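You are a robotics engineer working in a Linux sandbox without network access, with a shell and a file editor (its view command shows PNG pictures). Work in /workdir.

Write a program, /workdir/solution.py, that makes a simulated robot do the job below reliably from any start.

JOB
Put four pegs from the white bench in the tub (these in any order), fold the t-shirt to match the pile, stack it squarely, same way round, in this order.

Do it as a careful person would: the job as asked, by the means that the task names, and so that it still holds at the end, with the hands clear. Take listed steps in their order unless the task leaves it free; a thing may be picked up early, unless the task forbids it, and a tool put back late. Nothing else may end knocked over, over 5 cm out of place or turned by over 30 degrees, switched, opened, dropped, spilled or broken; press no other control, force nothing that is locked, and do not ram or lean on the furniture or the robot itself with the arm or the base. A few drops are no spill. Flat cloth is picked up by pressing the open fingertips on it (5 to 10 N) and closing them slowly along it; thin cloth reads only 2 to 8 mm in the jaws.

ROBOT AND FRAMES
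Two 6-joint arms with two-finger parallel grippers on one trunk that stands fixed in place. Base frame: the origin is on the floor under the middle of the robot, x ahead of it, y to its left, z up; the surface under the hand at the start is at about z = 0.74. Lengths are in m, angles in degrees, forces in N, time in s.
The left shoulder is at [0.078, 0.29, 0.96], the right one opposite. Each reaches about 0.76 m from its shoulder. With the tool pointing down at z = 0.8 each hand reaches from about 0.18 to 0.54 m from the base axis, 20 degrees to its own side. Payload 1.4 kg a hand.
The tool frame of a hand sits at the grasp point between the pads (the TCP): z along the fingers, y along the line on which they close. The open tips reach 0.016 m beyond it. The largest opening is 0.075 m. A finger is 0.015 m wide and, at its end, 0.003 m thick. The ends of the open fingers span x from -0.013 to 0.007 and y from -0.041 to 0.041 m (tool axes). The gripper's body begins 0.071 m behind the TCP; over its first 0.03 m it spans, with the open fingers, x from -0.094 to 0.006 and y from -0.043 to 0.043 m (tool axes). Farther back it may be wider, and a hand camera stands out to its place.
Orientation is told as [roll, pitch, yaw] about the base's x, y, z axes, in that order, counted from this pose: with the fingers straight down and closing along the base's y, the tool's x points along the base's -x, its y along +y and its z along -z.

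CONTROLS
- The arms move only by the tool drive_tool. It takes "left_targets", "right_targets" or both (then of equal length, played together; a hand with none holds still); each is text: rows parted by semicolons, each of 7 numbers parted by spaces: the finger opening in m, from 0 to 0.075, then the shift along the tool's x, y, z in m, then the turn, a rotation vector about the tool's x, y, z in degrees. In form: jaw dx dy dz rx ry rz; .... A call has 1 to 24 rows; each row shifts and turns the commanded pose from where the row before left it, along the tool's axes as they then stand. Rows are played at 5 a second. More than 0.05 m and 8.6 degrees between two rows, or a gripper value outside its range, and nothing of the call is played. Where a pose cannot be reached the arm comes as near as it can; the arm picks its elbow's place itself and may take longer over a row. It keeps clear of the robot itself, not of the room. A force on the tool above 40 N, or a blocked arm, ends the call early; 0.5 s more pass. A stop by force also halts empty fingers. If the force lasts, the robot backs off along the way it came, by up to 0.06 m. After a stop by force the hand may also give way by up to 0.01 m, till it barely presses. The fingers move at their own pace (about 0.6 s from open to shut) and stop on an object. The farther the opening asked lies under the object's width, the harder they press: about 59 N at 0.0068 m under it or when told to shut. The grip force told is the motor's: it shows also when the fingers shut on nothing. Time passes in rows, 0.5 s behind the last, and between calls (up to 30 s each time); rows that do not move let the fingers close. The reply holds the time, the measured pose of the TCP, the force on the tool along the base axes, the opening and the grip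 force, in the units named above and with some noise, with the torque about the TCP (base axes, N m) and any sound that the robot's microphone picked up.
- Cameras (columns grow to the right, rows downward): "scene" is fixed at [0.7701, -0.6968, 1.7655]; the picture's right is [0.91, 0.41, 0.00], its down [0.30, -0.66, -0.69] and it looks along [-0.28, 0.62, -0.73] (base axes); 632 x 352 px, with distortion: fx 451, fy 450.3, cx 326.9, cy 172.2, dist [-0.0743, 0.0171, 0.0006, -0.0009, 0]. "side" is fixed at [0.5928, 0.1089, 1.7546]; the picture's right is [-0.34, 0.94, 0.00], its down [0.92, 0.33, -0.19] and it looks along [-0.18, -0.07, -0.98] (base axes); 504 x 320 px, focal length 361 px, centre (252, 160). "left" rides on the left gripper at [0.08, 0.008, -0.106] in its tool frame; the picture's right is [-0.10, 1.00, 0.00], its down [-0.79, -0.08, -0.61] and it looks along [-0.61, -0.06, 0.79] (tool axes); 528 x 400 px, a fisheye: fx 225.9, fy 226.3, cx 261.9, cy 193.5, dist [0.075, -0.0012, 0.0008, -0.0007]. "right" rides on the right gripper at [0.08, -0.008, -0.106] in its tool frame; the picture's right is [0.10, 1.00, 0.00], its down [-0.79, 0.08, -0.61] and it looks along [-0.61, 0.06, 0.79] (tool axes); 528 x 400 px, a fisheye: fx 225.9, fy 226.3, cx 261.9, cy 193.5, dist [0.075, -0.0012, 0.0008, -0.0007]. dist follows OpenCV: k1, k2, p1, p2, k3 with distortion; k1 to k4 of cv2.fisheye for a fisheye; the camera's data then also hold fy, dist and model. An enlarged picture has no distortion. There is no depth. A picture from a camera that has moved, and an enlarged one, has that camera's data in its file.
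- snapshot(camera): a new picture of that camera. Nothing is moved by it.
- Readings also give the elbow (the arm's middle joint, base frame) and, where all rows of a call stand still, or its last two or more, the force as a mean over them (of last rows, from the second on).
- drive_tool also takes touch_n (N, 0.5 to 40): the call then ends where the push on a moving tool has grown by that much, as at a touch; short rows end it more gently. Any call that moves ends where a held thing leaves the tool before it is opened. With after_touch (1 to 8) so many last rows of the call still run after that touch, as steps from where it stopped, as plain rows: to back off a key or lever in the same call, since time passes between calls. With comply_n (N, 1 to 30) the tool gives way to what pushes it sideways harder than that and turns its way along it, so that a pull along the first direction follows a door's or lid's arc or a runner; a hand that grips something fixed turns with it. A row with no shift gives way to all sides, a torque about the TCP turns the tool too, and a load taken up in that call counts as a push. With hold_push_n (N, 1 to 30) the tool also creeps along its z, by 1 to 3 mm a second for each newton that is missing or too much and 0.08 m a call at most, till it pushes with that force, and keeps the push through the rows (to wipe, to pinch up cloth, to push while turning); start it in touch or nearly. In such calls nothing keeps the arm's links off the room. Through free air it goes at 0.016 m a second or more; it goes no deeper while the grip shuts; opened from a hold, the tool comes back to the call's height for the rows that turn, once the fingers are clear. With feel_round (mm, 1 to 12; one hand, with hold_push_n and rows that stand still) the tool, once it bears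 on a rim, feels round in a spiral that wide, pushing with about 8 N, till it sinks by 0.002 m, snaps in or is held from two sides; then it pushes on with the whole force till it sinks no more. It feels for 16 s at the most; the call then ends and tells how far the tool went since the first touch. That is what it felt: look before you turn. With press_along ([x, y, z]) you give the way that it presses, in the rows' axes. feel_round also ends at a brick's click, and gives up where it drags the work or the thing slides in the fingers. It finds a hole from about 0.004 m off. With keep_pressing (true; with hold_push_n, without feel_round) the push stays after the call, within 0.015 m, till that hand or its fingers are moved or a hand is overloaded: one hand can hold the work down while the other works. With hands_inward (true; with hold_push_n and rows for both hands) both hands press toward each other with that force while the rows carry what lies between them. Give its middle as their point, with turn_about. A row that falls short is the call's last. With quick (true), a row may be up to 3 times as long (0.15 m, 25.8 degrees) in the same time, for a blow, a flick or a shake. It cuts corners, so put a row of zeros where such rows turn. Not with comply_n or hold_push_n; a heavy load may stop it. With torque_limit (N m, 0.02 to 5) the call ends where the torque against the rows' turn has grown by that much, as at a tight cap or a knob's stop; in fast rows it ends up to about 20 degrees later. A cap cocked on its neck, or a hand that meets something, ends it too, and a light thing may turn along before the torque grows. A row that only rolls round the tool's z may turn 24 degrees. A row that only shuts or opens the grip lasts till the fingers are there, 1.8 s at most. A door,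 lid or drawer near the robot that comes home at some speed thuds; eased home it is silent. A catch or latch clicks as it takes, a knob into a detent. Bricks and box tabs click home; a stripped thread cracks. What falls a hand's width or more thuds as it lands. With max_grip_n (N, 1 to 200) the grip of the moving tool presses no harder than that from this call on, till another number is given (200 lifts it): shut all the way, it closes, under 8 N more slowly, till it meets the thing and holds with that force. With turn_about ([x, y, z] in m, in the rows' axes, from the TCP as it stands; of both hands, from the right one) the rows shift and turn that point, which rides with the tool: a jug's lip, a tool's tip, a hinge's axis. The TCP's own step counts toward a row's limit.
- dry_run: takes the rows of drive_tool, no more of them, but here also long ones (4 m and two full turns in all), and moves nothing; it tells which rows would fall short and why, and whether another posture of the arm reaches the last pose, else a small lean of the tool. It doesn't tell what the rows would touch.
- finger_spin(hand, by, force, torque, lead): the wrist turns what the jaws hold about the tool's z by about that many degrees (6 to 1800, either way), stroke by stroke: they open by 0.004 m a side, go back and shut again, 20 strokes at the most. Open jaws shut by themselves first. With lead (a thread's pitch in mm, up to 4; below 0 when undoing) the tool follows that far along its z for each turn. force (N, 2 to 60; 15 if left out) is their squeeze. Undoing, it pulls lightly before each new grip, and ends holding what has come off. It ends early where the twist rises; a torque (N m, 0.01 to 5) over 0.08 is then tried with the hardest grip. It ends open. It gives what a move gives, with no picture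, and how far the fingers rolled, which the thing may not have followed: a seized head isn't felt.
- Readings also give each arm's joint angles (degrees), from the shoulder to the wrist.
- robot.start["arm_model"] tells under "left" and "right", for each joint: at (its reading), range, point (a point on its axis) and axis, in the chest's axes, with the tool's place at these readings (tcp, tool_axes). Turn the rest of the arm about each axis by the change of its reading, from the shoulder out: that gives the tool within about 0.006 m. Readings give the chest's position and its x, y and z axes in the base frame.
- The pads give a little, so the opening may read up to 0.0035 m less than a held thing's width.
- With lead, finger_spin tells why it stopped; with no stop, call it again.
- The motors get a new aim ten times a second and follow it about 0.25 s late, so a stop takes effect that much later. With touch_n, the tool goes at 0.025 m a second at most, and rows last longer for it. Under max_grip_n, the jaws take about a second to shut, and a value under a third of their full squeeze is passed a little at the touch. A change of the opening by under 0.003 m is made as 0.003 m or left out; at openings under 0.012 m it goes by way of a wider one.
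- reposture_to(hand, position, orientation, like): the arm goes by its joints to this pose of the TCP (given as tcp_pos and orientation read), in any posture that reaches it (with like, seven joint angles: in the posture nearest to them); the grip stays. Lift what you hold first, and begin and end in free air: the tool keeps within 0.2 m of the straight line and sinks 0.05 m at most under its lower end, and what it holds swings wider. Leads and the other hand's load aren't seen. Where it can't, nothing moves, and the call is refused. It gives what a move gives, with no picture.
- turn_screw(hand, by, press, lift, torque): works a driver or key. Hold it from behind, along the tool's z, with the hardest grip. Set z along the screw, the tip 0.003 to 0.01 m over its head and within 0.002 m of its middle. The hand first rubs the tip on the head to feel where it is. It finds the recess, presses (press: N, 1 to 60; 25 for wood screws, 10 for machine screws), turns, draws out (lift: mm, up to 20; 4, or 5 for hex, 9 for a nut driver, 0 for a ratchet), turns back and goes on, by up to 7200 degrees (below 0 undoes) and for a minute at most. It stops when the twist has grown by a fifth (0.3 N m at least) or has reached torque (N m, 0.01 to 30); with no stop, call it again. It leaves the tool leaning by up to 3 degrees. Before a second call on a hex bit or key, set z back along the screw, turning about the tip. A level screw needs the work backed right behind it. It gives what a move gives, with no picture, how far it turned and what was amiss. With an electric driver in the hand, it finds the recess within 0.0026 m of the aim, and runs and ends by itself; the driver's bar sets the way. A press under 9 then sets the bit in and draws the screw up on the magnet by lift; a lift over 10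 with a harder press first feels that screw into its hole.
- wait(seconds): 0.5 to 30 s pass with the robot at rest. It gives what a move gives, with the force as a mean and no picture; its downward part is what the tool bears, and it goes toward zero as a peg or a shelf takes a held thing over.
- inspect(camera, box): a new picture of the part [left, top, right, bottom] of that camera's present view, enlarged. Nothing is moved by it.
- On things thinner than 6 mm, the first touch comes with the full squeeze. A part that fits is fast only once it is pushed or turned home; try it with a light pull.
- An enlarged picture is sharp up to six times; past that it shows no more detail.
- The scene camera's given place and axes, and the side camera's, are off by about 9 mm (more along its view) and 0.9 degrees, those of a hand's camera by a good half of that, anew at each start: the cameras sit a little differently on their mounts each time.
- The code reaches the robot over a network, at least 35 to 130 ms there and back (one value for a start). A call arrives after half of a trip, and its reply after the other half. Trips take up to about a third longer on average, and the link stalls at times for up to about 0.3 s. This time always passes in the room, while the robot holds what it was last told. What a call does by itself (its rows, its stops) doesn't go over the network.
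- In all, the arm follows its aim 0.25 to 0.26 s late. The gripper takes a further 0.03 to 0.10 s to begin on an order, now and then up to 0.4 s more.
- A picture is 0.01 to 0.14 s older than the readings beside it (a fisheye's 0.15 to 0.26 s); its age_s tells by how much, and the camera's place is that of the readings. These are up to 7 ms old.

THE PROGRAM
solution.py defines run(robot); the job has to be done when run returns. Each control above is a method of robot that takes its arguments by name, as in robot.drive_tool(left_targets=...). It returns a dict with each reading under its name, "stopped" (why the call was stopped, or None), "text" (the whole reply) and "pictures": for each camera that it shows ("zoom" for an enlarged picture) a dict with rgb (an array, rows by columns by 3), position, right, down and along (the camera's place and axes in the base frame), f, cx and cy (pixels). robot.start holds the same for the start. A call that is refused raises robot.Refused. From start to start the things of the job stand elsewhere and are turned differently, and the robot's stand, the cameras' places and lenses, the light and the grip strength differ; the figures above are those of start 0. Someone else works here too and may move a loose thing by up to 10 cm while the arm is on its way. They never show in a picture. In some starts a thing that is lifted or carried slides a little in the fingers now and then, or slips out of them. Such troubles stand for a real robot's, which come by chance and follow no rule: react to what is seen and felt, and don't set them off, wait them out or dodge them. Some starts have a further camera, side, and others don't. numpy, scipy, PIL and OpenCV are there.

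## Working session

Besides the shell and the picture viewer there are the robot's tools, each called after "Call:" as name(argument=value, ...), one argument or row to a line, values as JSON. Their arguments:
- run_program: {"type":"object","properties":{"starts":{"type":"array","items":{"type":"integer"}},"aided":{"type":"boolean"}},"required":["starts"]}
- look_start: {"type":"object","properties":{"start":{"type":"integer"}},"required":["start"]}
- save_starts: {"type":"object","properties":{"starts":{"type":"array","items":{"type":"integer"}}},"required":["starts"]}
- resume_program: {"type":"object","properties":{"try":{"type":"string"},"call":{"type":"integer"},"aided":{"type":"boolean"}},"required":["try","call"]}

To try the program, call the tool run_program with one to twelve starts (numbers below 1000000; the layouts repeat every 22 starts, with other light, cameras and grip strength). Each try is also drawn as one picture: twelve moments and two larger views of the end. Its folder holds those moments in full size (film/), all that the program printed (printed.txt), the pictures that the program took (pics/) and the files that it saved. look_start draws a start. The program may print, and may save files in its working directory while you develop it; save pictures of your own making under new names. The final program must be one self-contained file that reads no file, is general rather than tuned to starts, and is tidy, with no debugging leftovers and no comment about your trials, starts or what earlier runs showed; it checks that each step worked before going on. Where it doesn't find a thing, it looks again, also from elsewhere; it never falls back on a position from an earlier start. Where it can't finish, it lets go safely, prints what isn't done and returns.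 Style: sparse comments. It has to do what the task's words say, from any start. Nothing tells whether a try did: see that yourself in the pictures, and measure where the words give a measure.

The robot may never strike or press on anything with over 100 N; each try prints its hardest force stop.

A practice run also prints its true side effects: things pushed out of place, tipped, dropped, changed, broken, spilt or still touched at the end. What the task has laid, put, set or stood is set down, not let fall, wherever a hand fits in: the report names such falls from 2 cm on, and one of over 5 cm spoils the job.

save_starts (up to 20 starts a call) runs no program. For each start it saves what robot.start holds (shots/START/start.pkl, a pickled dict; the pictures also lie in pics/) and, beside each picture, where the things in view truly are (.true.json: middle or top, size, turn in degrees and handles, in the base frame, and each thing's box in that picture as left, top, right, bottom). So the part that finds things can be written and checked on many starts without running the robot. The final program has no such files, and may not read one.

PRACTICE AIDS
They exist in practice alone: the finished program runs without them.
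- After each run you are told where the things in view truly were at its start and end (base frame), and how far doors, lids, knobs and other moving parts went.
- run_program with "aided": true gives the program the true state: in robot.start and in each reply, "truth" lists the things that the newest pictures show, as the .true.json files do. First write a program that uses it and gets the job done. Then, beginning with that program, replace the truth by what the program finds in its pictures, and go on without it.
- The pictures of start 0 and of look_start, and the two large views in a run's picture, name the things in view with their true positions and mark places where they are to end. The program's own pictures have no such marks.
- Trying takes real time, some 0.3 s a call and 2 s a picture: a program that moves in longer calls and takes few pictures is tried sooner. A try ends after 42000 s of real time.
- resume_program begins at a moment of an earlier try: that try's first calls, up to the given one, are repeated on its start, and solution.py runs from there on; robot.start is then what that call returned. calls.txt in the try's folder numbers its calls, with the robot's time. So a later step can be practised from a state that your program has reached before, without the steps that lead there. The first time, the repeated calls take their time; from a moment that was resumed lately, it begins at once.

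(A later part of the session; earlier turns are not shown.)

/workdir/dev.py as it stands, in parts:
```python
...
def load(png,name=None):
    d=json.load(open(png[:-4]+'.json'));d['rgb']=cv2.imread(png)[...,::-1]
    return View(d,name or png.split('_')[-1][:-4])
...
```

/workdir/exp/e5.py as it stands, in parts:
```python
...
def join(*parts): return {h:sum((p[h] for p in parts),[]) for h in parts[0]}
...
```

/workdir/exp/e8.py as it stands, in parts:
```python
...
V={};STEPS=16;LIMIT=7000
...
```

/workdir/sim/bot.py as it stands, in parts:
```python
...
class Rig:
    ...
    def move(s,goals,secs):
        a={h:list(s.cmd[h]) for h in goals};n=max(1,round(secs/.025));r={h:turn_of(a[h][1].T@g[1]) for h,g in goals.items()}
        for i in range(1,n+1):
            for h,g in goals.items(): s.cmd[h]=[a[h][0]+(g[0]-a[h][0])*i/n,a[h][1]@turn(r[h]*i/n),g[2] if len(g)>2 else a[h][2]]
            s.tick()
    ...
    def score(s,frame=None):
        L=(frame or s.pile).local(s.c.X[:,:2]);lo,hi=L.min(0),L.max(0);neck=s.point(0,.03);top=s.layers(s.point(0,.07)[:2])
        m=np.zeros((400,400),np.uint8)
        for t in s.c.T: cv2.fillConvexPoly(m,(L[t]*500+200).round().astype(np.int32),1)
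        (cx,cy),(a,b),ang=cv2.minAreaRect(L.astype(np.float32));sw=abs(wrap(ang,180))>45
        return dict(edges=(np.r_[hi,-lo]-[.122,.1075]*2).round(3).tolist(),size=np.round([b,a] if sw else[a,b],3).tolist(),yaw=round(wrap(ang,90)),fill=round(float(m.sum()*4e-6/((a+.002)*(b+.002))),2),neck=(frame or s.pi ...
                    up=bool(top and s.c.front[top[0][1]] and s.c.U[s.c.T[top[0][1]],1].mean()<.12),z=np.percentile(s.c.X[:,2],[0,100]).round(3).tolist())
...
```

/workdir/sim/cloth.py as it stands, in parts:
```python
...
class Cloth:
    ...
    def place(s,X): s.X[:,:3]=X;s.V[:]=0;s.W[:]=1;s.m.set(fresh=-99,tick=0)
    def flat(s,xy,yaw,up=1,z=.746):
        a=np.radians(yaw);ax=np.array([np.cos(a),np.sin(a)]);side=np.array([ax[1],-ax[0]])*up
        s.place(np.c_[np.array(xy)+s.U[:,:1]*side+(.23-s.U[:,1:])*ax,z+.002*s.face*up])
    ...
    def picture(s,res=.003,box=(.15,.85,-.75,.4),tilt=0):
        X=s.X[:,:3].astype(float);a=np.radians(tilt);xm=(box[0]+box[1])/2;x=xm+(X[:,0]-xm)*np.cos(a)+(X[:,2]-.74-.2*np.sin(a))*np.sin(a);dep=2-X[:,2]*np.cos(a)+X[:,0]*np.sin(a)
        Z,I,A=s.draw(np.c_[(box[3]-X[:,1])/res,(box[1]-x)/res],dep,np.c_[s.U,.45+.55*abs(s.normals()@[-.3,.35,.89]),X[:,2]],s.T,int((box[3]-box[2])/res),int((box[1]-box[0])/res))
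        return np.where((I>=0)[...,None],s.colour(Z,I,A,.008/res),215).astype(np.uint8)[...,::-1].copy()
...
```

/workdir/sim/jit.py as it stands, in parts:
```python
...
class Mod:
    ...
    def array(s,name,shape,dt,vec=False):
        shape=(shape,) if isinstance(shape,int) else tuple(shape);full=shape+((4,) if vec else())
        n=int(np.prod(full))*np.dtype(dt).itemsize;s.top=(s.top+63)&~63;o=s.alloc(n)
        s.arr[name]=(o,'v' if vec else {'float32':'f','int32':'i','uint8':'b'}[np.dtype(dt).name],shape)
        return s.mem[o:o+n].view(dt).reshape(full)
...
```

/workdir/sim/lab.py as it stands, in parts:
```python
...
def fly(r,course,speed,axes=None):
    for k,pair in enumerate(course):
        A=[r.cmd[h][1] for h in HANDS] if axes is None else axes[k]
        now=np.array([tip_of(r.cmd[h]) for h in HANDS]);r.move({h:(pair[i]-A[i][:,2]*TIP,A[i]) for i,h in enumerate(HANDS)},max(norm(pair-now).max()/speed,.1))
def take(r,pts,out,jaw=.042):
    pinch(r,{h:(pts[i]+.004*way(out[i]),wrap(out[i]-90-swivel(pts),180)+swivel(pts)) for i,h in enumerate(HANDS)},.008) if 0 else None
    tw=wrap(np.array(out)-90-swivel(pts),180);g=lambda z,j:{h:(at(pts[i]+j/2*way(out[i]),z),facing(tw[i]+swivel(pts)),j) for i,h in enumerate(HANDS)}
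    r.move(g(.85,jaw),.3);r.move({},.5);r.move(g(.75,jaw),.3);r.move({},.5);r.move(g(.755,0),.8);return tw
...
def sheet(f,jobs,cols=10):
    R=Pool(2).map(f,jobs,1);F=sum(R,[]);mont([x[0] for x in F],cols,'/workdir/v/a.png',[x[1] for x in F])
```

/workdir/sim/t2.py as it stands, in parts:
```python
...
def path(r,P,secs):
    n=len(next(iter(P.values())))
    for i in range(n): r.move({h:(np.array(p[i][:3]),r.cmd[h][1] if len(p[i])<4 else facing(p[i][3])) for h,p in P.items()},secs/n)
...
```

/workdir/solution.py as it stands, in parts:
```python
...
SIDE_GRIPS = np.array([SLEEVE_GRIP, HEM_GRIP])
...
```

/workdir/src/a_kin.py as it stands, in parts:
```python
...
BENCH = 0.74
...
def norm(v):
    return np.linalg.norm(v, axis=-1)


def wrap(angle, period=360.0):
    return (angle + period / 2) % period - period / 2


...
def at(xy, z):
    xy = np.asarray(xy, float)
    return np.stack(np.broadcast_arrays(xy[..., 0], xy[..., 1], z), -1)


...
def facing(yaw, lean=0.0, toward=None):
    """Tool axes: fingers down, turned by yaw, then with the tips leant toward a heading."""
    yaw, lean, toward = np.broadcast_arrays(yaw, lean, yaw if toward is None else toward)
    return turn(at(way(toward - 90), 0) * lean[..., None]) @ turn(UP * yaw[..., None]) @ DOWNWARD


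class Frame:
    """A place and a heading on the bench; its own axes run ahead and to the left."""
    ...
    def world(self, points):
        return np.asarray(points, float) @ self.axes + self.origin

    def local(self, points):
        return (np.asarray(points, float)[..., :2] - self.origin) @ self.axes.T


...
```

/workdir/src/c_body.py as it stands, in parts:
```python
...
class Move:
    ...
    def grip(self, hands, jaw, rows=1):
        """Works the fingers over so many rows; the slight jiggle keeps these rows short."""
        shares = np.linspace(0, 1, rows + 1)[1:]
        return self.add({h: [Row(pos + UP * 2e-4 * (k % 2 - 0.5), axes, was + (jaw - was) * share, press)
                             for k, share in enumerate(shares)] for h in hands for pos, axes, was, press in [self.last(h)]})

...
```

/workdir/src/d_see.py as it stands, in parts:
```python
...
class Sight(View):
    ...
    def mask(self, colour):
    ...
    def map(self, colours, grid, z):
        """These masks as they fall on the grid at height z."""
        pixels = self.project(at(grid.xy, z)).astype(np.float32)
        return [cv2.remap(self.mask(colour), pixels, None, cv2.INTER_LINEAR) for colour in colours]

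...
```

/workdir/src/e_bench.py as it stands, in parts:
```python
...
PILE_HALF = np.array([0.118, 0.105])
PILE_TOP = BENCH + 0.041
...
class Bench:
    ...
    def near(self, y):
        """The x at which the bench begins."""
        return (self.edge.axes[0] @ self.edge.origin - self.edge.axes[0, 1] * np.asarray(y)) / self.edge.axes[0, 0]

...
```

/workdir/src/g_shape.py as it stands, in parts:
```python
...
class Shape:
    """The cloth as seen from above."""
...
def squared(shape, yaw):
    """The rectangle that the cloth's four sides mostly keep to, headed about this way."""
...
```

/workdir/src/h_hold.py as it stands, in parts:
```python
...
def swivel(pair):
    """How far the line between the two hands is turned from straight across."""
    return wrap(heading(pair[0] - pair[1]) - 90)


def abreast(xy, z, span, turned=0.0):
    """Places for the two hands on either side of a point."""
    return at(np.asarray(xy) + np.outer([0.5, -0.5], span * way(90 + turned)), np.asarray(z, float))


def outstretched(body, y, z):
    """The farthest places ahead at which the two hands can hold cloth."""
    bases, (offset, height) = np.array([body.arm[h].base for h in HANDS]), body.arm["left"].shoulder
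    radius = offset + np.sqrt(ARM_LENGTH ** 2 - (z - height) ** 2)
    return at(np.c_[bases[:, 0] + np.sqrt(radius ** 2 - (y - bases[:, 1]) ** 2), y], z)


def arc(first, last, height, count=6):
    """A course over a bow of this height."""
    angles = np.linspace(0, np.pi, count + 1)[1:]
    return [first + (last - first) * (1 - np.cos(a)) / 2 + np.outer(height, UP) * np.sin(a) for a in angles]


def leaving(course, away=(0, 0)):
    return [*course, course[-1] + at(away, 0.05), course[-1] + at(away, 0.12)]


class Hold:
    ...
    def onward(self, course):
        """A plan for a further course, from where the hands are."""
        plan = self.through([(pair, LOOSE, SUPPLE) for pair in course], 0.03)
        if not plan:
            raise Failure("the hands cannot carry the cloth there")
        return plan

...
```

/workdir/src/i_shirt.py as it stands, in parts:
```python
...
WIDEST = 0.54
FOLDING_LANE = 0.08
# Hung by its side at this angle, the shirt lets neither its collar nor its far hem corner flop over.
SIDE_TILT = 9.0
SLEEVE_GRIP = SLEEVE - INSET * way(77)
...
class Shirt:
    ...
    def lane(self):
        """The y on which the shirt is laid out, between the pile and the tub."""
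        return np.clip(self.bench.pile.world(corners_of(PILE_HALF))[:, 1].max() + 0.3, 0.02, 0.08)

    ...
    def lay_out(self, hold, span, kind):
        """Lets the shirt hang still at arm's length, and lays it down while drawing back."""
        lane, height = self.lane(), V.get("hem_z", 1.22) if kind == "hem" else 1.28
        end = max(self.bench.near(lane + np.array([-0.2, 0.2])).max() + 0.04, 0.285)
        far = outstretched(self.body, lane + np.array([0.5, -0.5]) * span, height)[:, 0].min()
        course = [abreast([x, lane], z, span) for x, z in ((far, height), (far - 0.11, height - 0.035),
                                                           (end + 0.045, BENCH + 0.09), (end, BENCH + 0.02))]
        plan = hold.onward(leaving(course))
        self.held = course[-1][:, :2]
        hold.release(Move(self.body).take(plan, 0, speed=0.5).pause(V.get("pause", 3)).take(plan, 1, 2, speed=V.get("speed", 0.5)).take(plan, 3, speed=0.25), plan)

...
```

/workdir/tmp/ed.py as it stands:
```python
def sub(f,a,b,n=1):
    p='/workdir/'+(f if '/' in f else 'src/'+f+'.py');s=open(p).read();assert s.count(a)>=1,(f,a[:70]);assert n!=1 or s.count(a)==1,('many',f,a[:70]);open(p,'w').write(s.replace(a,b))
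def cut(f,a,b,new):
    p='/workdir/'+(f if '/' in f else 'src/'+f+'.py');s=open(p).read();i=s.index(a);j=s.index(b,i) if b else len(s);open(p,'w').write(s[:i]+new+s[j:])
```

View /workdir/v/a.png

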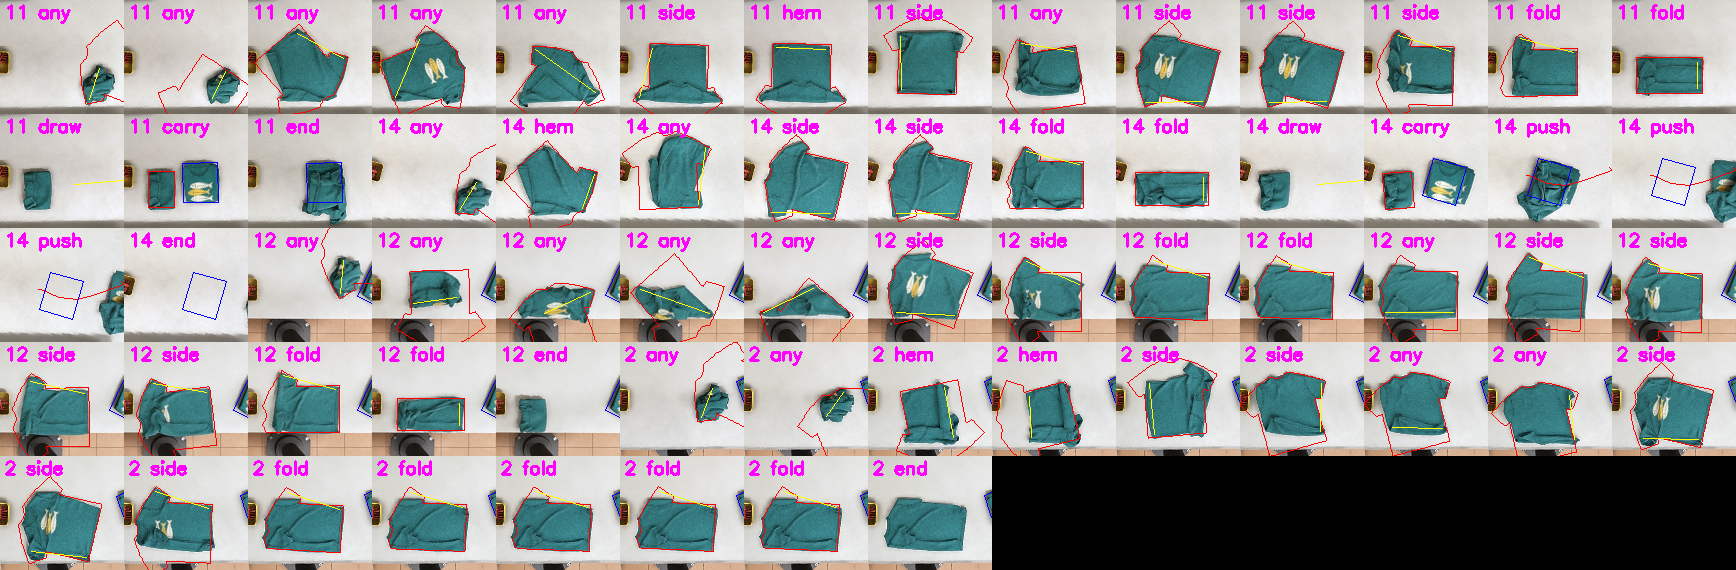

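```bash
cd /workdir/tmp && export OPENBLAS_NUM_THREADS=1 && python3 - <<'E'
from ed import *
cut('i_shirt','        lane, height = self.lane(), V.get("hem_z"','        plan = hold.onward(leaving(course))\n        self.held','''        lane, (height, turned) = self.lane(), (V.get("hem_z", 1.22), HEM_SWIVEL) if kind == "hem" else (1.28, 0)
        farthest = outstretched(self.body, abreast([0, lane], 0, span, turned)[:, 1], height)
        frame = Frame((0, lane), turned)
        frame = Frame((frame.local(farthest)[:, 0].min() / frame.axes[0, 0], lane), turned)
        end = max(self.bench.near(lane + np.array([-0.2, 0.2])).max() + 0.04, 0.285) + span / 2 * frame.axes[0, 1]
        end = (end - frame.origin[0]) / frame.axes[0, 0]
        course = [abreast(frame.world([x, 0]), z, span, turned)
                  for x, z in ((0, height), (-0.11, height - 0.035), (end + 0.045, BENCH + 0.09), (end, BENCH + 0.02))]
''')
sub('i_shirt','FOLDING_LANE = 0.08\n','FOLDING_LANE = 0.08\nHEM_SWIVEL = 8.0\n')
E
cd /workdir && ./build.sh exp/devlib.py exp/which.py exp/e8.py && cd sim && time python3 go.py 11:0 11:1 14:2 0:3 pegs=False c=.017 damp=5 "V=[{'steps':12}]" && cd .. && python3 show.py tmp/w/11_0 tmp/w/11_1 tmp/w/14_2 tmp/w/0_3 res=.006 cols=13
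```

```text
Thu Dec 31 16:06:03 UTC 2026
11:0 t=153/67 pegs 0 tub 0.000 0 pile 0.011 [] 0 []
11:1 t=206/82 pegs 0 tub 0.000 0 pile 0.000 [] 0 []
14:2 t=140/54 pegs 0 tub 0.000 0 pile 0.024 [] 0 []
0:3 t=7/7 pegs 0 tub 0.000 0 pile 0.000 [] 12 ['no two corners of the shirt are within r']
real	2m1.339s
user	3m28.815s
sys	0m0.964s
```

View /workdir/v/a.png

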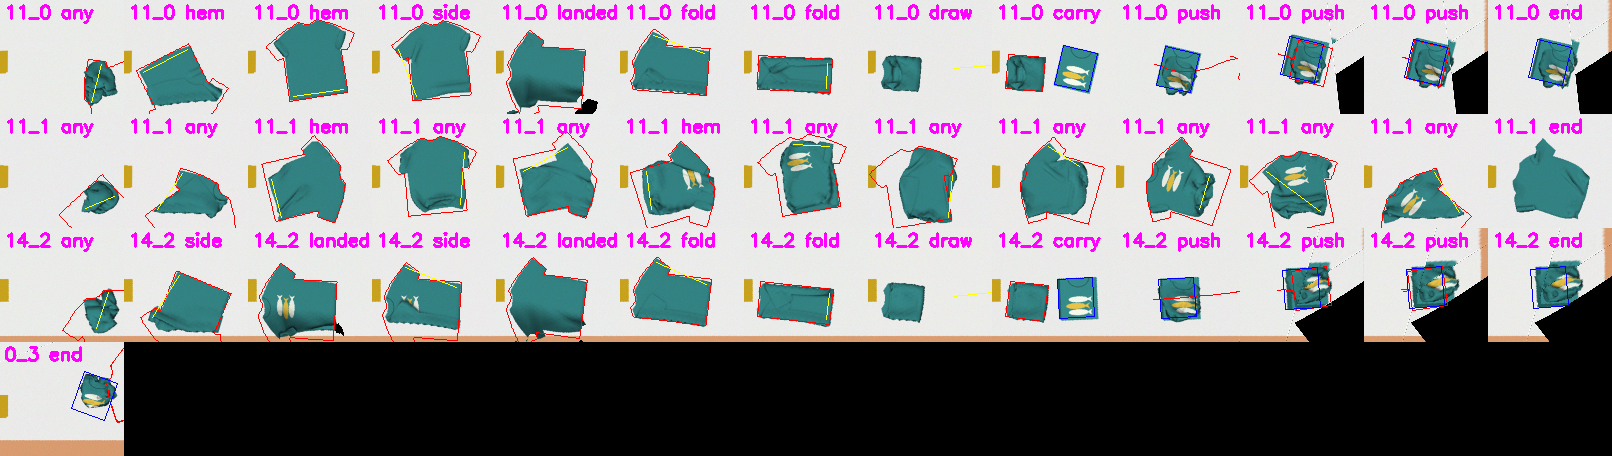

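```bash
cd /workdir && cat sim/cloth.py | sed -n 1,216p | cut -c1-260; cat sim/t2.py | cut -c1-240; grep -E "pinch|END|packet|strip" tmp/w/11_0/log.txt | tail -8 | cut -c1-330
```

```text
import numpy as np, cv2
from scipy.spatial import Delaunay
from scipy.sparse.csgraph import dijkstra
from scipy.sparse import coo_matrix
from jit import Mod
SRC='''
def vt():
    p=P[i0];a=P[i1];ab=P[i2]-a;ac=P[i3]-a;ap=p-a
    d1=dot(ab,ap);d2=dot(ac,ap);bb=dot(ab,ab);bc=dot(ab,ac);cc=dot(ac,ac)
    den=1.0/max(bb*cc-bc*bc,1e-14);s=(cc*d1-bc*d2)*den;t=(bb*d2-bc*d1)*den
    if s<0.0 or t<0.0 or s+t>1.0:
        s1=min(max(d1/bb,0.0),1.0);t2=min(max(d2/cc,0.0),1.0);ee_=bb+cc-bc-bc;g=d2-d1-bc+bb;t3=min(max(g/ee_,0.0),1.0)
        f1=s1*(s1*bb-d1-d1);f2=t2*(t2*cc-d2-d2);f3=bb-d1-d1+t3*(t3*ee_-g-g)
        if f1<=f2 and f1<=f3: s=s1;t=0.0
        elif f2<=f3: s=0.0;t=t2
        else: s=1.0-t3;t=t3
    d=ap-ab*s-ac*t;w0=1.0;w1=s+t-1.0;w2=-s;w3=-t;inner=1
def ee():
    a=P[i0];ab=P[i1]-a;p=P[i2];ac=P[i3]-p;ap=a-p
    bb=dot(ab,ab);cc=dot(ac,ac);bc=dot(ab,ac);d1=dot(ab,ap);d2=dot(ac,ap)
    s=min(max((bc*d2-d1*cc)/max(bb*cc-bc*bc,1e-13),0.0),1.0);t=min(max((bc*s+d2)/cc,0.0),1.0);s=min(max((bc*t-d1)/bb,0.0),1.0)
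    d=ap+ab*s-ac*t;w0=1.0-s;w1=s;w2=t-1.0;w3=-t;inner=0
    if min(min(s,t),1.0-max(s,t))>0.04: inner=1
def add():
    if dot(d,d)<REACH2 and nc<MAXC:
        C[nc,0]=i0;C[nc,1]=i1;C[nc,2]=i2;C[nc,3]=i3;NEXT[nc]=0;nc+=1
def broad():
    nc=0
    for i in range(N):
        k=0;q=P[i];B0[i]=q
        for j in range(N):
            r=P[j]-q
            if not anyless(NEARV,abs(r)):
                if dot(r,r)<NEAR2 and k<400: NB[i,k]=j;k+=1
        NN[i]=k
    for i in range(NT):
        LO[i]=min(P[T[i,0]],min(P[T[i,1]],P[T[i,2]]))-REACH;HI[i]=max(P[T[i,0]],max(P[T[i,1]],P[T[i,2]]))+REACH
    for i0 in range(N):
        q=P[i0]
        for k in range(NN[i0]):
            j=NB[i0,k]
            for m in range(TS[j],TS[j+1]):
                if anyless(q,LO[m])|anyless(HI[m],q): continue
                i1=T[m,0];i2=T[m,1];i3=T[m,2]
                if i0!=i1 and i0!=i2 and i0!=i3: vt();add()
    nvt=nc
    for i in range(NE):
        LO[i]=min(P[E[i,0]],P[E[i,1]]);HI[i]=max(P[E[i,0]],P[E[i,1]])+REACH
    for i in range(NE):
        i0=E[i,0];i1=E[i,1];lo=LO[i];hi=HI[i]
        for k in range(NN[i0]):
            j=NB[i0,k]
            if j<=i0 or j==i1: continue
            for m in range(ES[j],ES[j+1]):
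                if anyless(hi,LO[m])|anyless(HI[m],lo): continue
                i2=j;i3=E[m,1]
                if i3!=i1: ee();add()
def narrow():
    na=0
    for c in range(nc):
        if NEXT[c]>tick: continue
        i0=C[c,0];i1=C[c,1];i2=C[c,2];i3=C[c,3]
        if c<nvt: vt()
        else: ee()
        l=sqrt(dot(d,d))+1e-9;r=V[i0]*w0+V[i1]*w1+V[i2]*w2+V[i3]*w3;sp=sqrt(dot(r,r))*h
        if l>TH+0.0007+sp*2.0:
            NEXT[c]=tick+int((l-TH)/(sp+0.00025));continue
        if inner==0:
            NEXT[c]=tick+min(int(0.002/(sp+0.0002)),8);continue
        w=w0*w0*W[i0]+w1*w1*W[i1]+w2*w2*W[i2]+w3*w3*W[i3]
        if w<0.25: continue
        A[na]=c;AN[na]=d/l;AW[na]=w0*EX+w1*EY+w2*EZ+w3*EW;AI[na]=1.0/w;AT[na]=min(l+0.0002,TH);na+=1
def contacts():
    for k in range(na):
        c=A[k];i0=C[c,0];i1=C[c,1];i2=C[c,2];i3=C[c,3];w=AW[k];w0=w.x;w1=w.y;w2=w.z;w3=w.w;n=AN[k]
        d=X[i0]*w0+X[i1]*w1+X[i2]*w2+X[i3]*w3;pen=AT[k]-dot(d,n)
        if pen<=0.0: continue
        r=d-(P[i0]*w0+P[i1]*w1+P[i2]*w2+P[i3]*w3);r=r-n*dot(r,n)
        q=(n*pen-r*min(mu*pen/sqrt(dot(r,r)+1e-20),1.0))*AI[k]
        X[i0]+=q*w0*W[i0];X[i1]+=q*w1*W[i1];X[i2]+=q*w2*W[i2];X[i3]+=q*w3*W[i3]
def push():
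    r=x-P[i];r=r-n*dot(r,n);x=x+n*pen-r*min(fr*pen/sqrt(dot(r,r)+1e-20),1.0)
def world():
    for i in range(N):
        if W[i]==0.0: continue
        x=X[i]
        for j in range(ncap):
            a=CAP[j,0];r=x-a
            if anyless(CAPV,abs(r)): continue
            ab=CAP[j,1];s=min(max(dot(r,ab)/dot(ab,ab),0.0),1.0);r=r-ab*s;l=sqrt(dot(r,r))+1e-9;pen=CAP[j,2].x+CAP[j,2].y*s-l
            if pen>0.0: x=x+r*(min(pen,0.0006)/l)
        for j in range(nbox):
            r=x-BOX[j,0];hi=BOX[j,3]
            if r.z>hi.z: continue
            q=dot(r,BOX[j,1])*EX+dot(r,BOX[j,2])*EY+r*EZ;g=hi-abs(q)
            if anyless(g,ZERO): continue
            fr=BOX[j,4]
            if g.z<=min(g.x,g.y): pen=g.z;n=EZ*(q.z/abs(q.z))
            elif g.x<g.y: pen=g.x;n=BOX[j,1]*(q.x/abs(q.x));fr=0.1
            else: pen=g.y;n=BOX[j,2]*(q.y/abs(q.y));fr=0.1
            push();TOUCH[j]+=1
        X[i]=x
def edges():
    for k in range(NE):
        i0=EO[k,0];i1=EO[k,1];d=X[i1]-X[i0];l=sqrt(dot(d,d))+1e-9;g=l-EL[k];w0=W[i0];w1=W[i1]
        d=d*(max(g,g*soft)/(l*(w0+w1+alpha)));X[i0]+=d*w0;X[i1]-=d*w1
def pins():
    for k in range(npin):
        i0=PV[k,0];i1=PV[k,1];i2=PV[k,2];w=PB[k];w0=w.x;w1=w.y;w2=w.z
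        q=(PC[k]-X[i0]*w0-X[i1]*w1-X[i2]*w2)/dot(w,w);X[i0]+=q*w0;X[i1]+=q*w1;X[i2]+=q*w2
def step():
    for it in range(nstep):
        for k in range(npin): PC[k]+=(PG[k]-PC[k])/float(nstep-it)
        far=0.0
        for i in range(N):
            x=X[i];P[i]=x;r=x-B0[i];far=max(far,dot(r,r))
            if W[i]==0.0: X[i]=x+(G[i]-x)/float(nstep-it)
            else:
                v=V[i];n=NRM[i];s=dot(v,n);v=(v-n*(s*abs(s)*drag*h)-EZ*9.81*h)*(1.0-damp*h);X[i]=x+v*h*min(2.0/sqrt(dot(v,v)+1e-9),1.0)
        if (tick&1)==0:
            if tick>=fresh+60 or (far>MOVE2 and tick>=fresh+10): broad();fresh=tick
            narrow()
        for k in range(NH):
            i0=H[k,0];i1=H[k,1];i2=H[k,2];i3=H[k,3];w=HK[k];w0=w.x;w1=w.y;w2=w.z;w3=w.w;x=X[i0]
            q=((X[i1]-x)*w1+(X[i2]-x)*w2+(X[i3]-x)*w3)*bend+(V[i0]*w0+V[i1]*w1+V[i2]*w2+V[i3]*w3)*visc
            X[i0]-=q*w0*W[i0];X[i1]-=q*w1*W[i1];X[i2]-=q*w2*W[i2];X[i3]-=q*w3*W[i3]
        pins();edges();pins();edges();pins();world();contacts();world();contacts();world()
        for i in range(N): V[i]=(X[i]-P[i])/h
        tick+=1
def raster():
    for m in range(nrt):
        i0=RT[m,0];i1=RT[m,1];i2=RT[m,2];a=RP[i0];ab=RP[i1]-a;ac=RP[i2]-a;lo=min(a,min(RP[i1],RP[i2]));hi=max(a,max(RP[i1],RP[i2]))
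        den=ab.x*ac.y-ab.y*ac.x
        if lo.x<-5000.0 or abs(den)<1e-6: continue
        for j in range(max(int(lo.y)+1,0),min(int(hi.y)+1,rh)):
            for i in range(max(int(lo.x)+1,0),min(int(hi.x)+1,rw)):
                d1=float(i)-a.x;d2=float(j)-a.y;s=(d1*ac.y-d2*ac.x)/den;t=(d2*ab.x-d1*ab.y)/den
                if min(min(s,t),1.0-s-t)<-0.0001: continue
                l=a.z+ab.z*s+ac.z*t;k=j*rw+i
                if l<ZB[k]: ZB[k]=l;ID[k]=m;AB[k]=RA[i0]*(1.0-s-t)+RA[i1]*s+RA[i2]*t
'''
def mesh(sp=.025):
    half=[(0,.46,0),(.177,.46,1),(.175,.197,1),(.211,.208,0),(.269,.116,1),(.151,.041,1),(.055,0,0),(.03,.016,0),(0,.02,0)]
    B=[]
    for k,(a,b) in enumerate(zip(half,half[1:])):
        n=max(1,round(np.hypot(a[0]-b[0],a[1]-b[1])/sp))
        for i in range(n): B.append((a[0]+(b[0]-a[0])*i/n,a[1]+(b[1]-a[1])*i/n,a[2] or(i==0 and k>0 and half[k-1][2])))
    B=np.array(B+[half[-1]]+[(-u,d,s) for u,d,s in B[:0:-1]],float);poly=B[:,:2].astype(np.float32)
    I=[((i+j%2/2)*sp,.46-j*sp*.866) for j in range(30) for i in range(-15,15)];I=[p for p in I if cv2.pointPolygonTest(poly,p,True)>.48*sp]
    U=np.vstack([B[:,:2],I]);T=Delaunay(U).simplices;cr=lambda a,b:a[...,0]*b[...,1]-a[...,1]*b[...,0]
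    T=np.array([t for t in T if cv2.pointPolygonTest(poly,tuple(U[t].mean(0)),True)>.0012])
    seam=np.r_[B[:,2]>0,np.zeros(len(I),bool)];twin=np.arange(len(U));twin[~seam]=len(U)+np.arange((~seam).sum())
    face=np.r_[np.where(seam,0,1),-np.ones((~seam).sum())];TB=twin[T][:,::-1];TB=TB[(TB>=len(U)).any(1)]
    return np.vstack([U,U[~seam]]),np.vstack([T,TB]),face,np.r_[np.ones(len(T),bool),np.zeros(len(TB),bool)]
class Cloth:
    def __init__(s,c=.015,mu=.7,soft=.01,sp=.025,drag=1.5,damp=5.,alpha=.2):
        s.U,T,s.face,front=mesh(sp);U=s.U;N=s.N=len(U)
        T=np.array([np.roll(t,-t.argmin()) for t in T]);o=np.argsort(T[:,0],kind='stable');T=s.T=T[o];s.front=front[o]
        ed={}
        for t,f in zip(T,s.front):
            for k in range(3): ed.setdefault(tuple(sorted((t[k],t[k-1]))),[]).append((t[k-2],f))
        E=s.E=np.array(sorted(ed));H=[];K=[]
        area=lambda a,b,c:abs(np.linalg.det([U[b]-U[a],U[c]-U[a]]))/2
        cot=lambda a,b,c:(U[b]-U[a])@(U[c]-U[a])/(2*area(a,b,c))
        for(a,b),o in ed.items():
            for f in(0,1):
                w=[v for v,g in o if g==f]
                if len(w)==2:
                    p,q=w;k=np.array([cot(b,a,p)+cot(b,a,q),cot(a,b,p)+cot(a,b,q),-cot(a,b,p)-cot(b,a,p),-cot(a,b,q)-cot(b,a,q)])
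                    H.append((a,b,p,q));K.append(k/np.sqrt(area(a,b,p)+area(a,b,q)))
        m=s.m=Mod();f,i=np.float32,np.int32;MC=200000;A=m.array
        for k in('X','P','V','G','B0','NRM'): setattr(s,k,A(k,N,f,1))
        s.W=A('W',N,f);s.W[:]=1;A('T',T.shape,i)[:]=T;A('E',E.shape,i)[:]=E;A('NB',(N,400),i);A('NN',N,i)
        rng=np.random.default_rng(0);EO=E[rng.permutation(len(E))];A('EO',E.shape,i)[:]=EO;A('EL',len(E),f)[:]=np.linalg.norm(U[EO[:,0]]-U[EO[:,1]],axis=1)
        A('TS',N+1,i)[:]=np.searchsorted(T[:,0],np.arange(N+1));A('ES',N+1,i)[:]=np.searchsorted(E[:,0],np.arange(N+1))
        o=rng.permutation(len(H));A('H',(len(H),4),i)[:]=np.array(H)[o];A('HK',len(H),f,1)[:]=np.array(K)[o];A('LO',len(E),f,1);A('HI',len(E),f,1)
        A('C',(MC,4),i);A('NEXT',MC,i);A('A',MC,i);A('AN',MC,f,1);A('AW',MC,f,1);A('AI',MC,f);A('AT',MC,f)
        s.PV=A('PV',(64,3),i);s.PB=A('PB',64,f,1);s.PC=A('PC',64,f,1);s.PG=A('PG',64,f,1)
        s.CAP=A('CAP',(16,3),f,1);s.BOX=A('BOX',(8,5),f,1);s.TOUCH=A('TOUCH',8,i)
        s.RT=A('RT',(20000,3),i);s.RP=A('RP',20000,f,1);s.RA=A('RA',20000,f,1);s.ZB=A('ZB',700000,f);s.ID=A('ID',700000,i);s.AB=A('AB',700000,f,1)
        s.h=h=.001;av=sum(area(*t) for t in T)/N
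        m.set(npin=0,i0=0,i1=0,i2=0,i3=0,nc=0,tick=0,fresh=-99,nstep=1,ncap=0,nbox=0,h=h,mu=float(mu),soft=float(soft),alpha=float(alpha),drag=float(drag),damp=float(damp),x=0.,fr=0.,nrt=0,rh=0,rw=0,bend=c**3*9.81/av*h*h,visc=2e-9)
        R=.009
        m.compile(SRC,N=N,NT=len(T),NE=len(E),NH=len(H),MAXC=MC,TH=.0025,REACH=R,REACH2=R*R,MOVE2=.004**2,NEARV=.056,NEAR2=.056**2,CAPV=.13,ZERO=0.,
                  EX=(1.,0.,0.,0.),EY=(0.,1.,0.,0.),EZ=(0.,0.,1.,0.),EW=(0.,0.,0.,1.))
        D=np.linalg.norm(U[:,None]-U,axis=2);s.geo=dijkstra(np.where((D<.06)&(s.face[:,None]*s.face>=0),D,0))
    def boxes(s,L):
        for k,(c,yaw,half,mu) in enumerate(L):
            a=np.radians(yaw);s.BOX[k,:4,:3]=[c,[np.cos(a),np.sin(a),0],[-np.sin(a),np.cos(a),0],np.array(half)+.0012];s.BOX[k,4]=mu
        s.m.set(nbox=len(L))
    def place(s,X): s.X[:,:3]=X;s.V[:]=0;s.W[:]=1;s.m.set(fresh=-99,tick=0)
    def flat(s,xy,yaw,up=1,z=.746):
        a=np.radians(yaw);ax=np.array([np.cos(a),np.sin(a)]);side=np.array([ax[1],-ax[0]])*up
        s.place(np.c_[np.array(xy)+s.U[:,:1]*side+(.23-s.U[:,1:])*ax,z+.002*s.face*up])
    def normals(s):
        X=s.X[:,:3];n=np.cross(X[s.T[:,1]]-X[s.T[:,0]],X[s.T[:,2]]-X[s.T[:,0]])*np.where(s.front,1,-1)[:,None]
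        N=np.stack([np.bincount(s.T.ravel(),np.repeat(n[:,k],3),s.N) for k in range(3)],1);return N/(np.linalg.norm(N,axis=1,keepdims=True)+1e-12)
    def run(s,n):
        s.NRM[:,:3]=s.normals();s.m.set(nstep=n);s.m.step()
    def draw(s,pix,depth,attr,T,w,h):
        n=len(pix);s.RP[:n,:2]=pix;s.RP[:n,2]=depth;s.RA[:n]=attr;s.RT[:len(T)]=T;s.ZB[:w*h]=99;s.ID[:w*h]=-1;s.m.set(nrt=len(T),rw=int(w),rh=int(h));s.m.raster()
        return s.ZB[:w*h].reshape(h,w),s.ID[:w*h].reshape(h,w),s.AB[:w*h].reshape(h,w,4)
    def picture(s,res=.003,box=(.15,.85,-.75,.4),tilt=0):
        X=s.X[:,:3].astype(float);a=np.radians(tilt);xm=(box[0]+box[1])/2;x=xm+(X[:,0]-xm)*np.cos(a)+(X[:,2]-.74-.2*np.sin(a))*np.sin(a);dep=2-X[:,2]*np.cos(a)+X[:,0]*np.sin(a)
        Z,I,A=s.draw(np.c_[(box[3]-X[:,1])/res,(box[1]-x)/res],dep,np.c_[s.U,.45+.55*abs(s.normals()@[-.3,.35,.89]),X[:,2]],s.T,int((box[3]-box[2])/res),int((box[1]-box[0])/res))
        return np.where((I>=0)[...,None],s.colour(Z,I,A,.008/res),215).astype(np.uint8)[...,::-1].copy()
    def colour(s,Z,I,A,blur):
        tex=cv2.remap(TEX,(A[...,0]+.3)*1000,A[...,1]*1000+np.where(s.front[np.minimum(I,len(s.T)-1)],0,500).astype(np.float32),cv2.INTER_LINEAR)
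        m=(I>=0).astype(np.float32);B=cv2.GaussianBlur(Z*m,(0,0),blur)/(cv2.GaussianBlur(m,(0,0),blur)+1e-6)
        return tex*(A[...,2]*np.clip(1-(Z-B)*70,.45,1))[...,None]
TEX=np.zeros((1000,600,3),np.uint8);TEX[:]=(48,120,118)
def fish(im,cx,cy,k=1.):
    for dx,dy,col in((8,-38,(215,215,200)),(-8,0,(205,170,60)),(6,37,(215,215,200))):
        x,y=cx+dx*k,cy+dy*k;cv2.ellipse(im,(int(x-11*k),int(y)),(int(57*k),int(17*k)),0,0,360,col,-1)
        cv2.fillPoly(im,[(np.array([[38,0],[68,-17],[60,0],[68,17]])*k+[x,y]).astype(np.int32)],col)
fish(TEX,300,152);cv2.ellipse(TEX,(300,0),(62,55),0,0,180,(30,85,85),3)
from bot import *
def pinch(r,P,jaw=.04):
    g=lambda z,j:{h:(at(p,z),facing(a),j) for h,(p,a) in P.items()}
    r.move(g(.85,jaw),.3);r.move({},.5);r.move(g(.75,jaw),.3);r.move({},.5);r.move(g(.755,0),.8)
def path(r,P,secs):
    n=len(next(iter(P.values())))
    for i in range(n): r.move({h:(np.array(p[i][:3]),r.cmd[h][1] if len(p[i])<4 else facing(p[i][3])) for h,p in P.items()},secs/n)
def let(r):
    r.move({},.4);H=[h for h in HANDS if r.pin[h]];r.move({h:(*r.cmd[h][:2],.04) for h in H},.4);r.move({h:(r.cmd[h][0]+UP*.3,r.cmd[h][1]) for h in H},1)
def arc(a,b,hgt,z=.775,n=12):
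    s=np.linspace(0,np.pi,n+1)[1:];k=(1-np.cos(s))/2;return np.c_[a+(b-a)*k[:,None],.758+(z-.758)*k+hgt*np.sin(s)]
if __name__=='__main__':
    r=Rig();r.c.flat((.55,0),90,-1);r.move({},.5);r.snap();F=Frame((.55,.23),-90)
    for sg in(-1,1):
        A={'left':F.world([.105,sg*.225]),'right':F.world([.45,sg*.167])}
        pinch(r,{'left':(A['left'],-sg*32),'right':(A['right'],sg*45)})
        B={'left':F.world([.105,sg*(.215-.225+.012)]),'right':F.world([.45,sg*(.215-.167+.012)])}
        path(r,{h:arc(A[h],B[h],.3*norm(A[h]-B[h])) for h in A},2);r.snap();let(r);r.snap()
    np.save('/workdir/tmp/strip.npy',r.c.X[:,:3]);X=r.c.X[:,:3].copy()
    for hg in(.06,.11,.17):
        r.c.place(X);a=F.world([.03,0]);pinch(r,{'right':(a,0)});P=arc(a,F.world([.44,0]),hg)
        path(r,{'right':P[:7]},1.7);r.snap(tilt=70);path(r,{'right':P[7:]},1.3);let(r);r.snap(str(hg));print(r.score(Frame(F.world([.345,0]),-90)))
        np.save('/workdir/tmp/packet%d.npy'%(hg*100),r.c.X[:,:3])
    r.show(cols=5)
[56 81s 34] strip [0.405 0.076] 87.0 [0.22  0.102] 0.0113 0.9781
[58 88s 35] pinched [[0.4668, -0.1223, 0.7431], [0.322, -0.1163, 0.7455]] [0.0084, 0.0084] [3.4391, 5.6104]
[58 88s 35] pinch [array([-0.169,  0.429]), array([0.141, 0.437])]
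[64 98s 39] packet [0.413 0.179] 85.0 [0.112 0.103] 0.0097 0.9744
[70 108s 40] packet [0.413 0.179] 85.0 [0.112 0.103] 0.0097 0.9742
[71 113s 43] pinched [[0.4746, 0.0871, 0.7425], [0.3348, 0.0977, 0.7451]] [0.0168, 0.0168] [1.0139, 5.4519]
[71 113s 43] pinch [array([-0.086,  0.282]), array([0.067, 0.286])]
[99 153s 67] END 11 packet True {'edges': [-0.047, -0.014, 0.034, 0.006], 'size': [0.221, 0.207], 'yaw': -17, 'fill': 0.73, 'neck': [0.037, -0.023], 'up': True, 'z': [0.766, 0.851]}
```

```bash
cd /workdir/sim && export OPENBLAS_NUM_THREADS=1 && cat > pk.py <<'E'
from lab import *
def slice_(r,F,v=0,res=.0025,box=(-.2,.27,.73,1.1)):
    X=r.c.X[:,:3].astype(float);L=np.c_[F.local(X),X[:,2]];im=np.full((int((box[3]-box[2])/res),int((box[1]-box[0])/res),3),235,np.uint8);P=lambda p:(int((p[0]-box[0])/res*8),int((box[3]-p[2])/res*8))
    q=F.local(r.pile.origin)
    if abs(q[1]-v)<.11: cv2.rectangle(im,P([q[0]-.122,0,.781]),P([q[0]+.122,0,.74]),(170,170,170),-1,8,3)
    for t,f in zip(r.c.T,r.c.front):
        p=L[t];s=p[:,1]-v;e=[p[i]+(p[i-1]-p[i])*s[i]/(s[i]-s[i-1]) for i in range(3) if s[i]*s[i-1]<0]
        if len(e)==2: u=r.c.U[t].mean(0);cv2.line(im,P(e[0]),P(e[1]),(0,0,220) if abs(u[0])>.175 else(0,150,0) if abs(u[0])>.108 else(200,60,0) if u[1]<.23 else(0,0,0),1,cv2.LINE_AA,3)
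    return im
def topv(r,F,res=.0025): o=F.origin;return r.c.picture(res,(o[0]-.185,o[0]+.185,o[1]-.235,o[1]+.235))
def make(c,upto=2):
    r=Rig(c=c,pile=((.44,-.6),0));F=Frame((.41,.08),90);r.c.flat(F.origin,90,-1);r.move({},.5)
    for sg in(1,-1):
        g=SIDE_GRIPS*[1,sg];take(r,F.world(g),[90+77*sg,90+135*sg]);e=np.c_[g[:,0],sg*(.21+.018)-g[:,1]];a,b=at(F.world(g),.745),at(F.world(e),.77)
        fly(r,arc(a,b,.35*norm(b-a)),.24);let(r)
    if upto>1:
        g=np.array([[-.205,-.08],[-.205,.08]]);take(r,F.world(g),[90-150,90+150],.048);a=at(F.world(g*[1,1.04]),.745);fly(r,arc(a,a+at(F.axes[0]*.385,.035),[.12,.12]),.24);let(r)
    return r
if __name__=='__main__':
    def f(c):
        r=make(c);np.save('/workdir/tmp/pk%d.npy'%(c*1000),r.c.X[:,:3]);F=Frame((.41,.19),90);return[(topv(r,F),str(c)),(slice_(r,F),''),(slice_(r,F,.07),''),(slice_(r,Frame((.41,.19),0)),'')]
    sheet(f,[.014,.017,.02,.024],8)
E
time python3 pk.py; cd ..; ls runs/014_start14/film runs/014_start14 | head -40
```

```text
runs/014_start14:
calls.txt
film
film.png
log.txt
pics
printed.txt
rec.pkl
solution.py
state.pkl
steps.pkl

runs/014_start14/film:
00_0s.png
01_30s.png
02_55s.png
03_87s.png
04_112s.png
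05_147s.png
06_185s.png
07_227s.png
08_260s.png
09_329s.png
10_368s.png
11_395s.png
real	0m14.310s
user	0m27.105s
sys	0m0.125s
```

View /workdir/v/a.png

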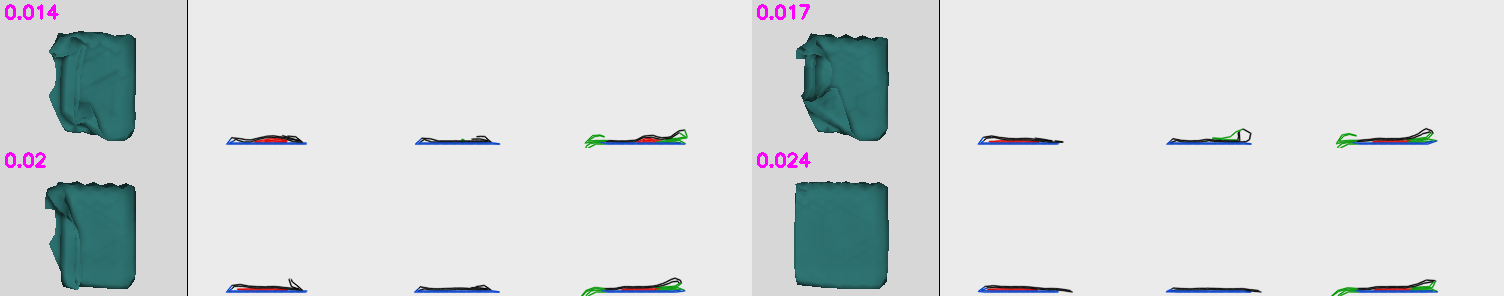

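```bash
cd /workdir/sim && export OPENBLAS_NUM_THREADS=1 && cat > ca.py <<'E'
from pk import *
def packet():
    if not os.path.exists('/workdir/tmp/neat.npy'):
        r=Rig(c=.026,near=.1,pile=((.44,-.6),0));F=Frame((.41,.08),90);r.c.flat(F.origin,90,-1);r.move({},.5)
        for sg in(1,-1):
            g=(SIDE_GRIPS+[[0,.015],[-.01,.01]])*[1,sg];take(r,F.world(g),[90+77*sg,90+135*sg]);e=np.c_[g[:,0],sg*(.21)-g[:,1]];a,b=at(F.world(g),.745),at(F.world(e),.76)
            fly(r,arc(a,b,.35*norm(b-a)),.24);let(r)
        np.save('/workdir/tmp/neatstrip.npy',r.c.X[:,:3])
        g=np.array([[-.218,-.08],[-.218,.08]]);take(r,F.world(g),[90-170,90+170],.048);a=at(F.world(g*[1,1.04]),.745);fly(r,arc(a,a+at(F.axes[0]*.41,.025),[.12,.12]),.24);let(r);np.save('/workdir/tmp/neat.npy',r.c.X[:,:3])
    return np.load('/workdir/tmp/neat.npy')
def carry(V):
    r=Rig(c=V.get('c',.017),near=.2,pile=((.44,-.13),V.get('py',0)),mu=V.get('mu',.7));r.c.place(packet());r.move({},.7);r.depth=V.get('depth',8)
    pk=squared(Shape(G,mask(r)),90);frame,pile=pk.frame,r.pile;grip=pk.half-V.get('inset',[.025,.028]);pts=np.array([frame.world(grip*[-1,s]) for s in(-1,1)])
    tw=take(r,pts,[frame.yaw+V.get('angle',160)*s for s in(-1,1)],.05);span,turned,start=2*grip[1]+V.get('wide',.006),wrap(frame.yaw-180),frame.world([-grip[0],0]);out=[]
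    course=[abreast(start+a*frame.axes[0],BENCH+up,span,turned) for a,up in V.get('rise',((0,.08),(.02,.2)))]
    course.append(abreast((start+pile.world([.17,0]))/2,PILE_TOP+.27,span,(turned+pile.yaw)/2))
    course+=[abreast(pile.world([a,0]),PILE_TOP+up,span,pile.yaw) for a,up in V.get('trail',((.2,.24),(.135,.195),(.075,.13),(-.02,.065)))+((V.get('end',.018)-PILE_HALF[0],.025),)]
    for k,p in enumerate(course):
        fly(r,[p],.22,[[facing(t+swivel(p)) for t in tw]])
        if k in(3,5): r.move({},.3);out.append((slice_(r,pile,.03),''))
    let(r);s=r.score();print(V,pk.half.round(3),s['edges'],s['size'],s['fill'],s['neck'],s['up'],flush=True)
    return out+[(slice_(r,pile,.03),''),(topv(r,pile),' '.join(map(str,V.values()))[:20])]
if __name__=='__main__':
    packet();sheet(carry,eval(sys.argv[1]),8)
E
time python3 ca.py "[dict(c=c,depth=d) for c in(.015,.018,.021) for d in(8,4)]"
```

```text
{'c': 0.015, 'depth': 4} [0.114 0.108] [0.026, 0.052, -0.01, 0.01] [0.249, 0.281] 0.8 [0.113, 0.065] True
{'c': 0.015, 'depth': 8} [0.114 0.108] [-0.004, 0.028, 0.009, 0.002] [0.248, 0.243] 0.8 [0.071, 0.1] True
{'c': 0.018, 'depth': 8} [0.114 0.108] [0.023, 0.027, -0.006, 0.011] [0.251, 0.258] 0.82 [0.103, 0.075] True
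{'c': 0.018, 'depth': 4} [0.114 0.108] [0.029, 0.043, -0.015, 0.012] [0.257, 0.27] 0.82 [0.115, 0.071] True
{'c': 0.021, 'depth': 8} [0.114 0.108] [0.009, 0.029, -0.011, 0.019] [0.237, 0.266] 0.82 [0.096, 0.045] True
{'c': 0.021, 'depth': 4} [0.114 0.108] [-0.001, -0.01, 0.009, 0.028] [0.253, 0.232] 0.84 [0.094, 0.003] True
real	0m40.298s
user	1m4.969s
sys	0m0.194s
```

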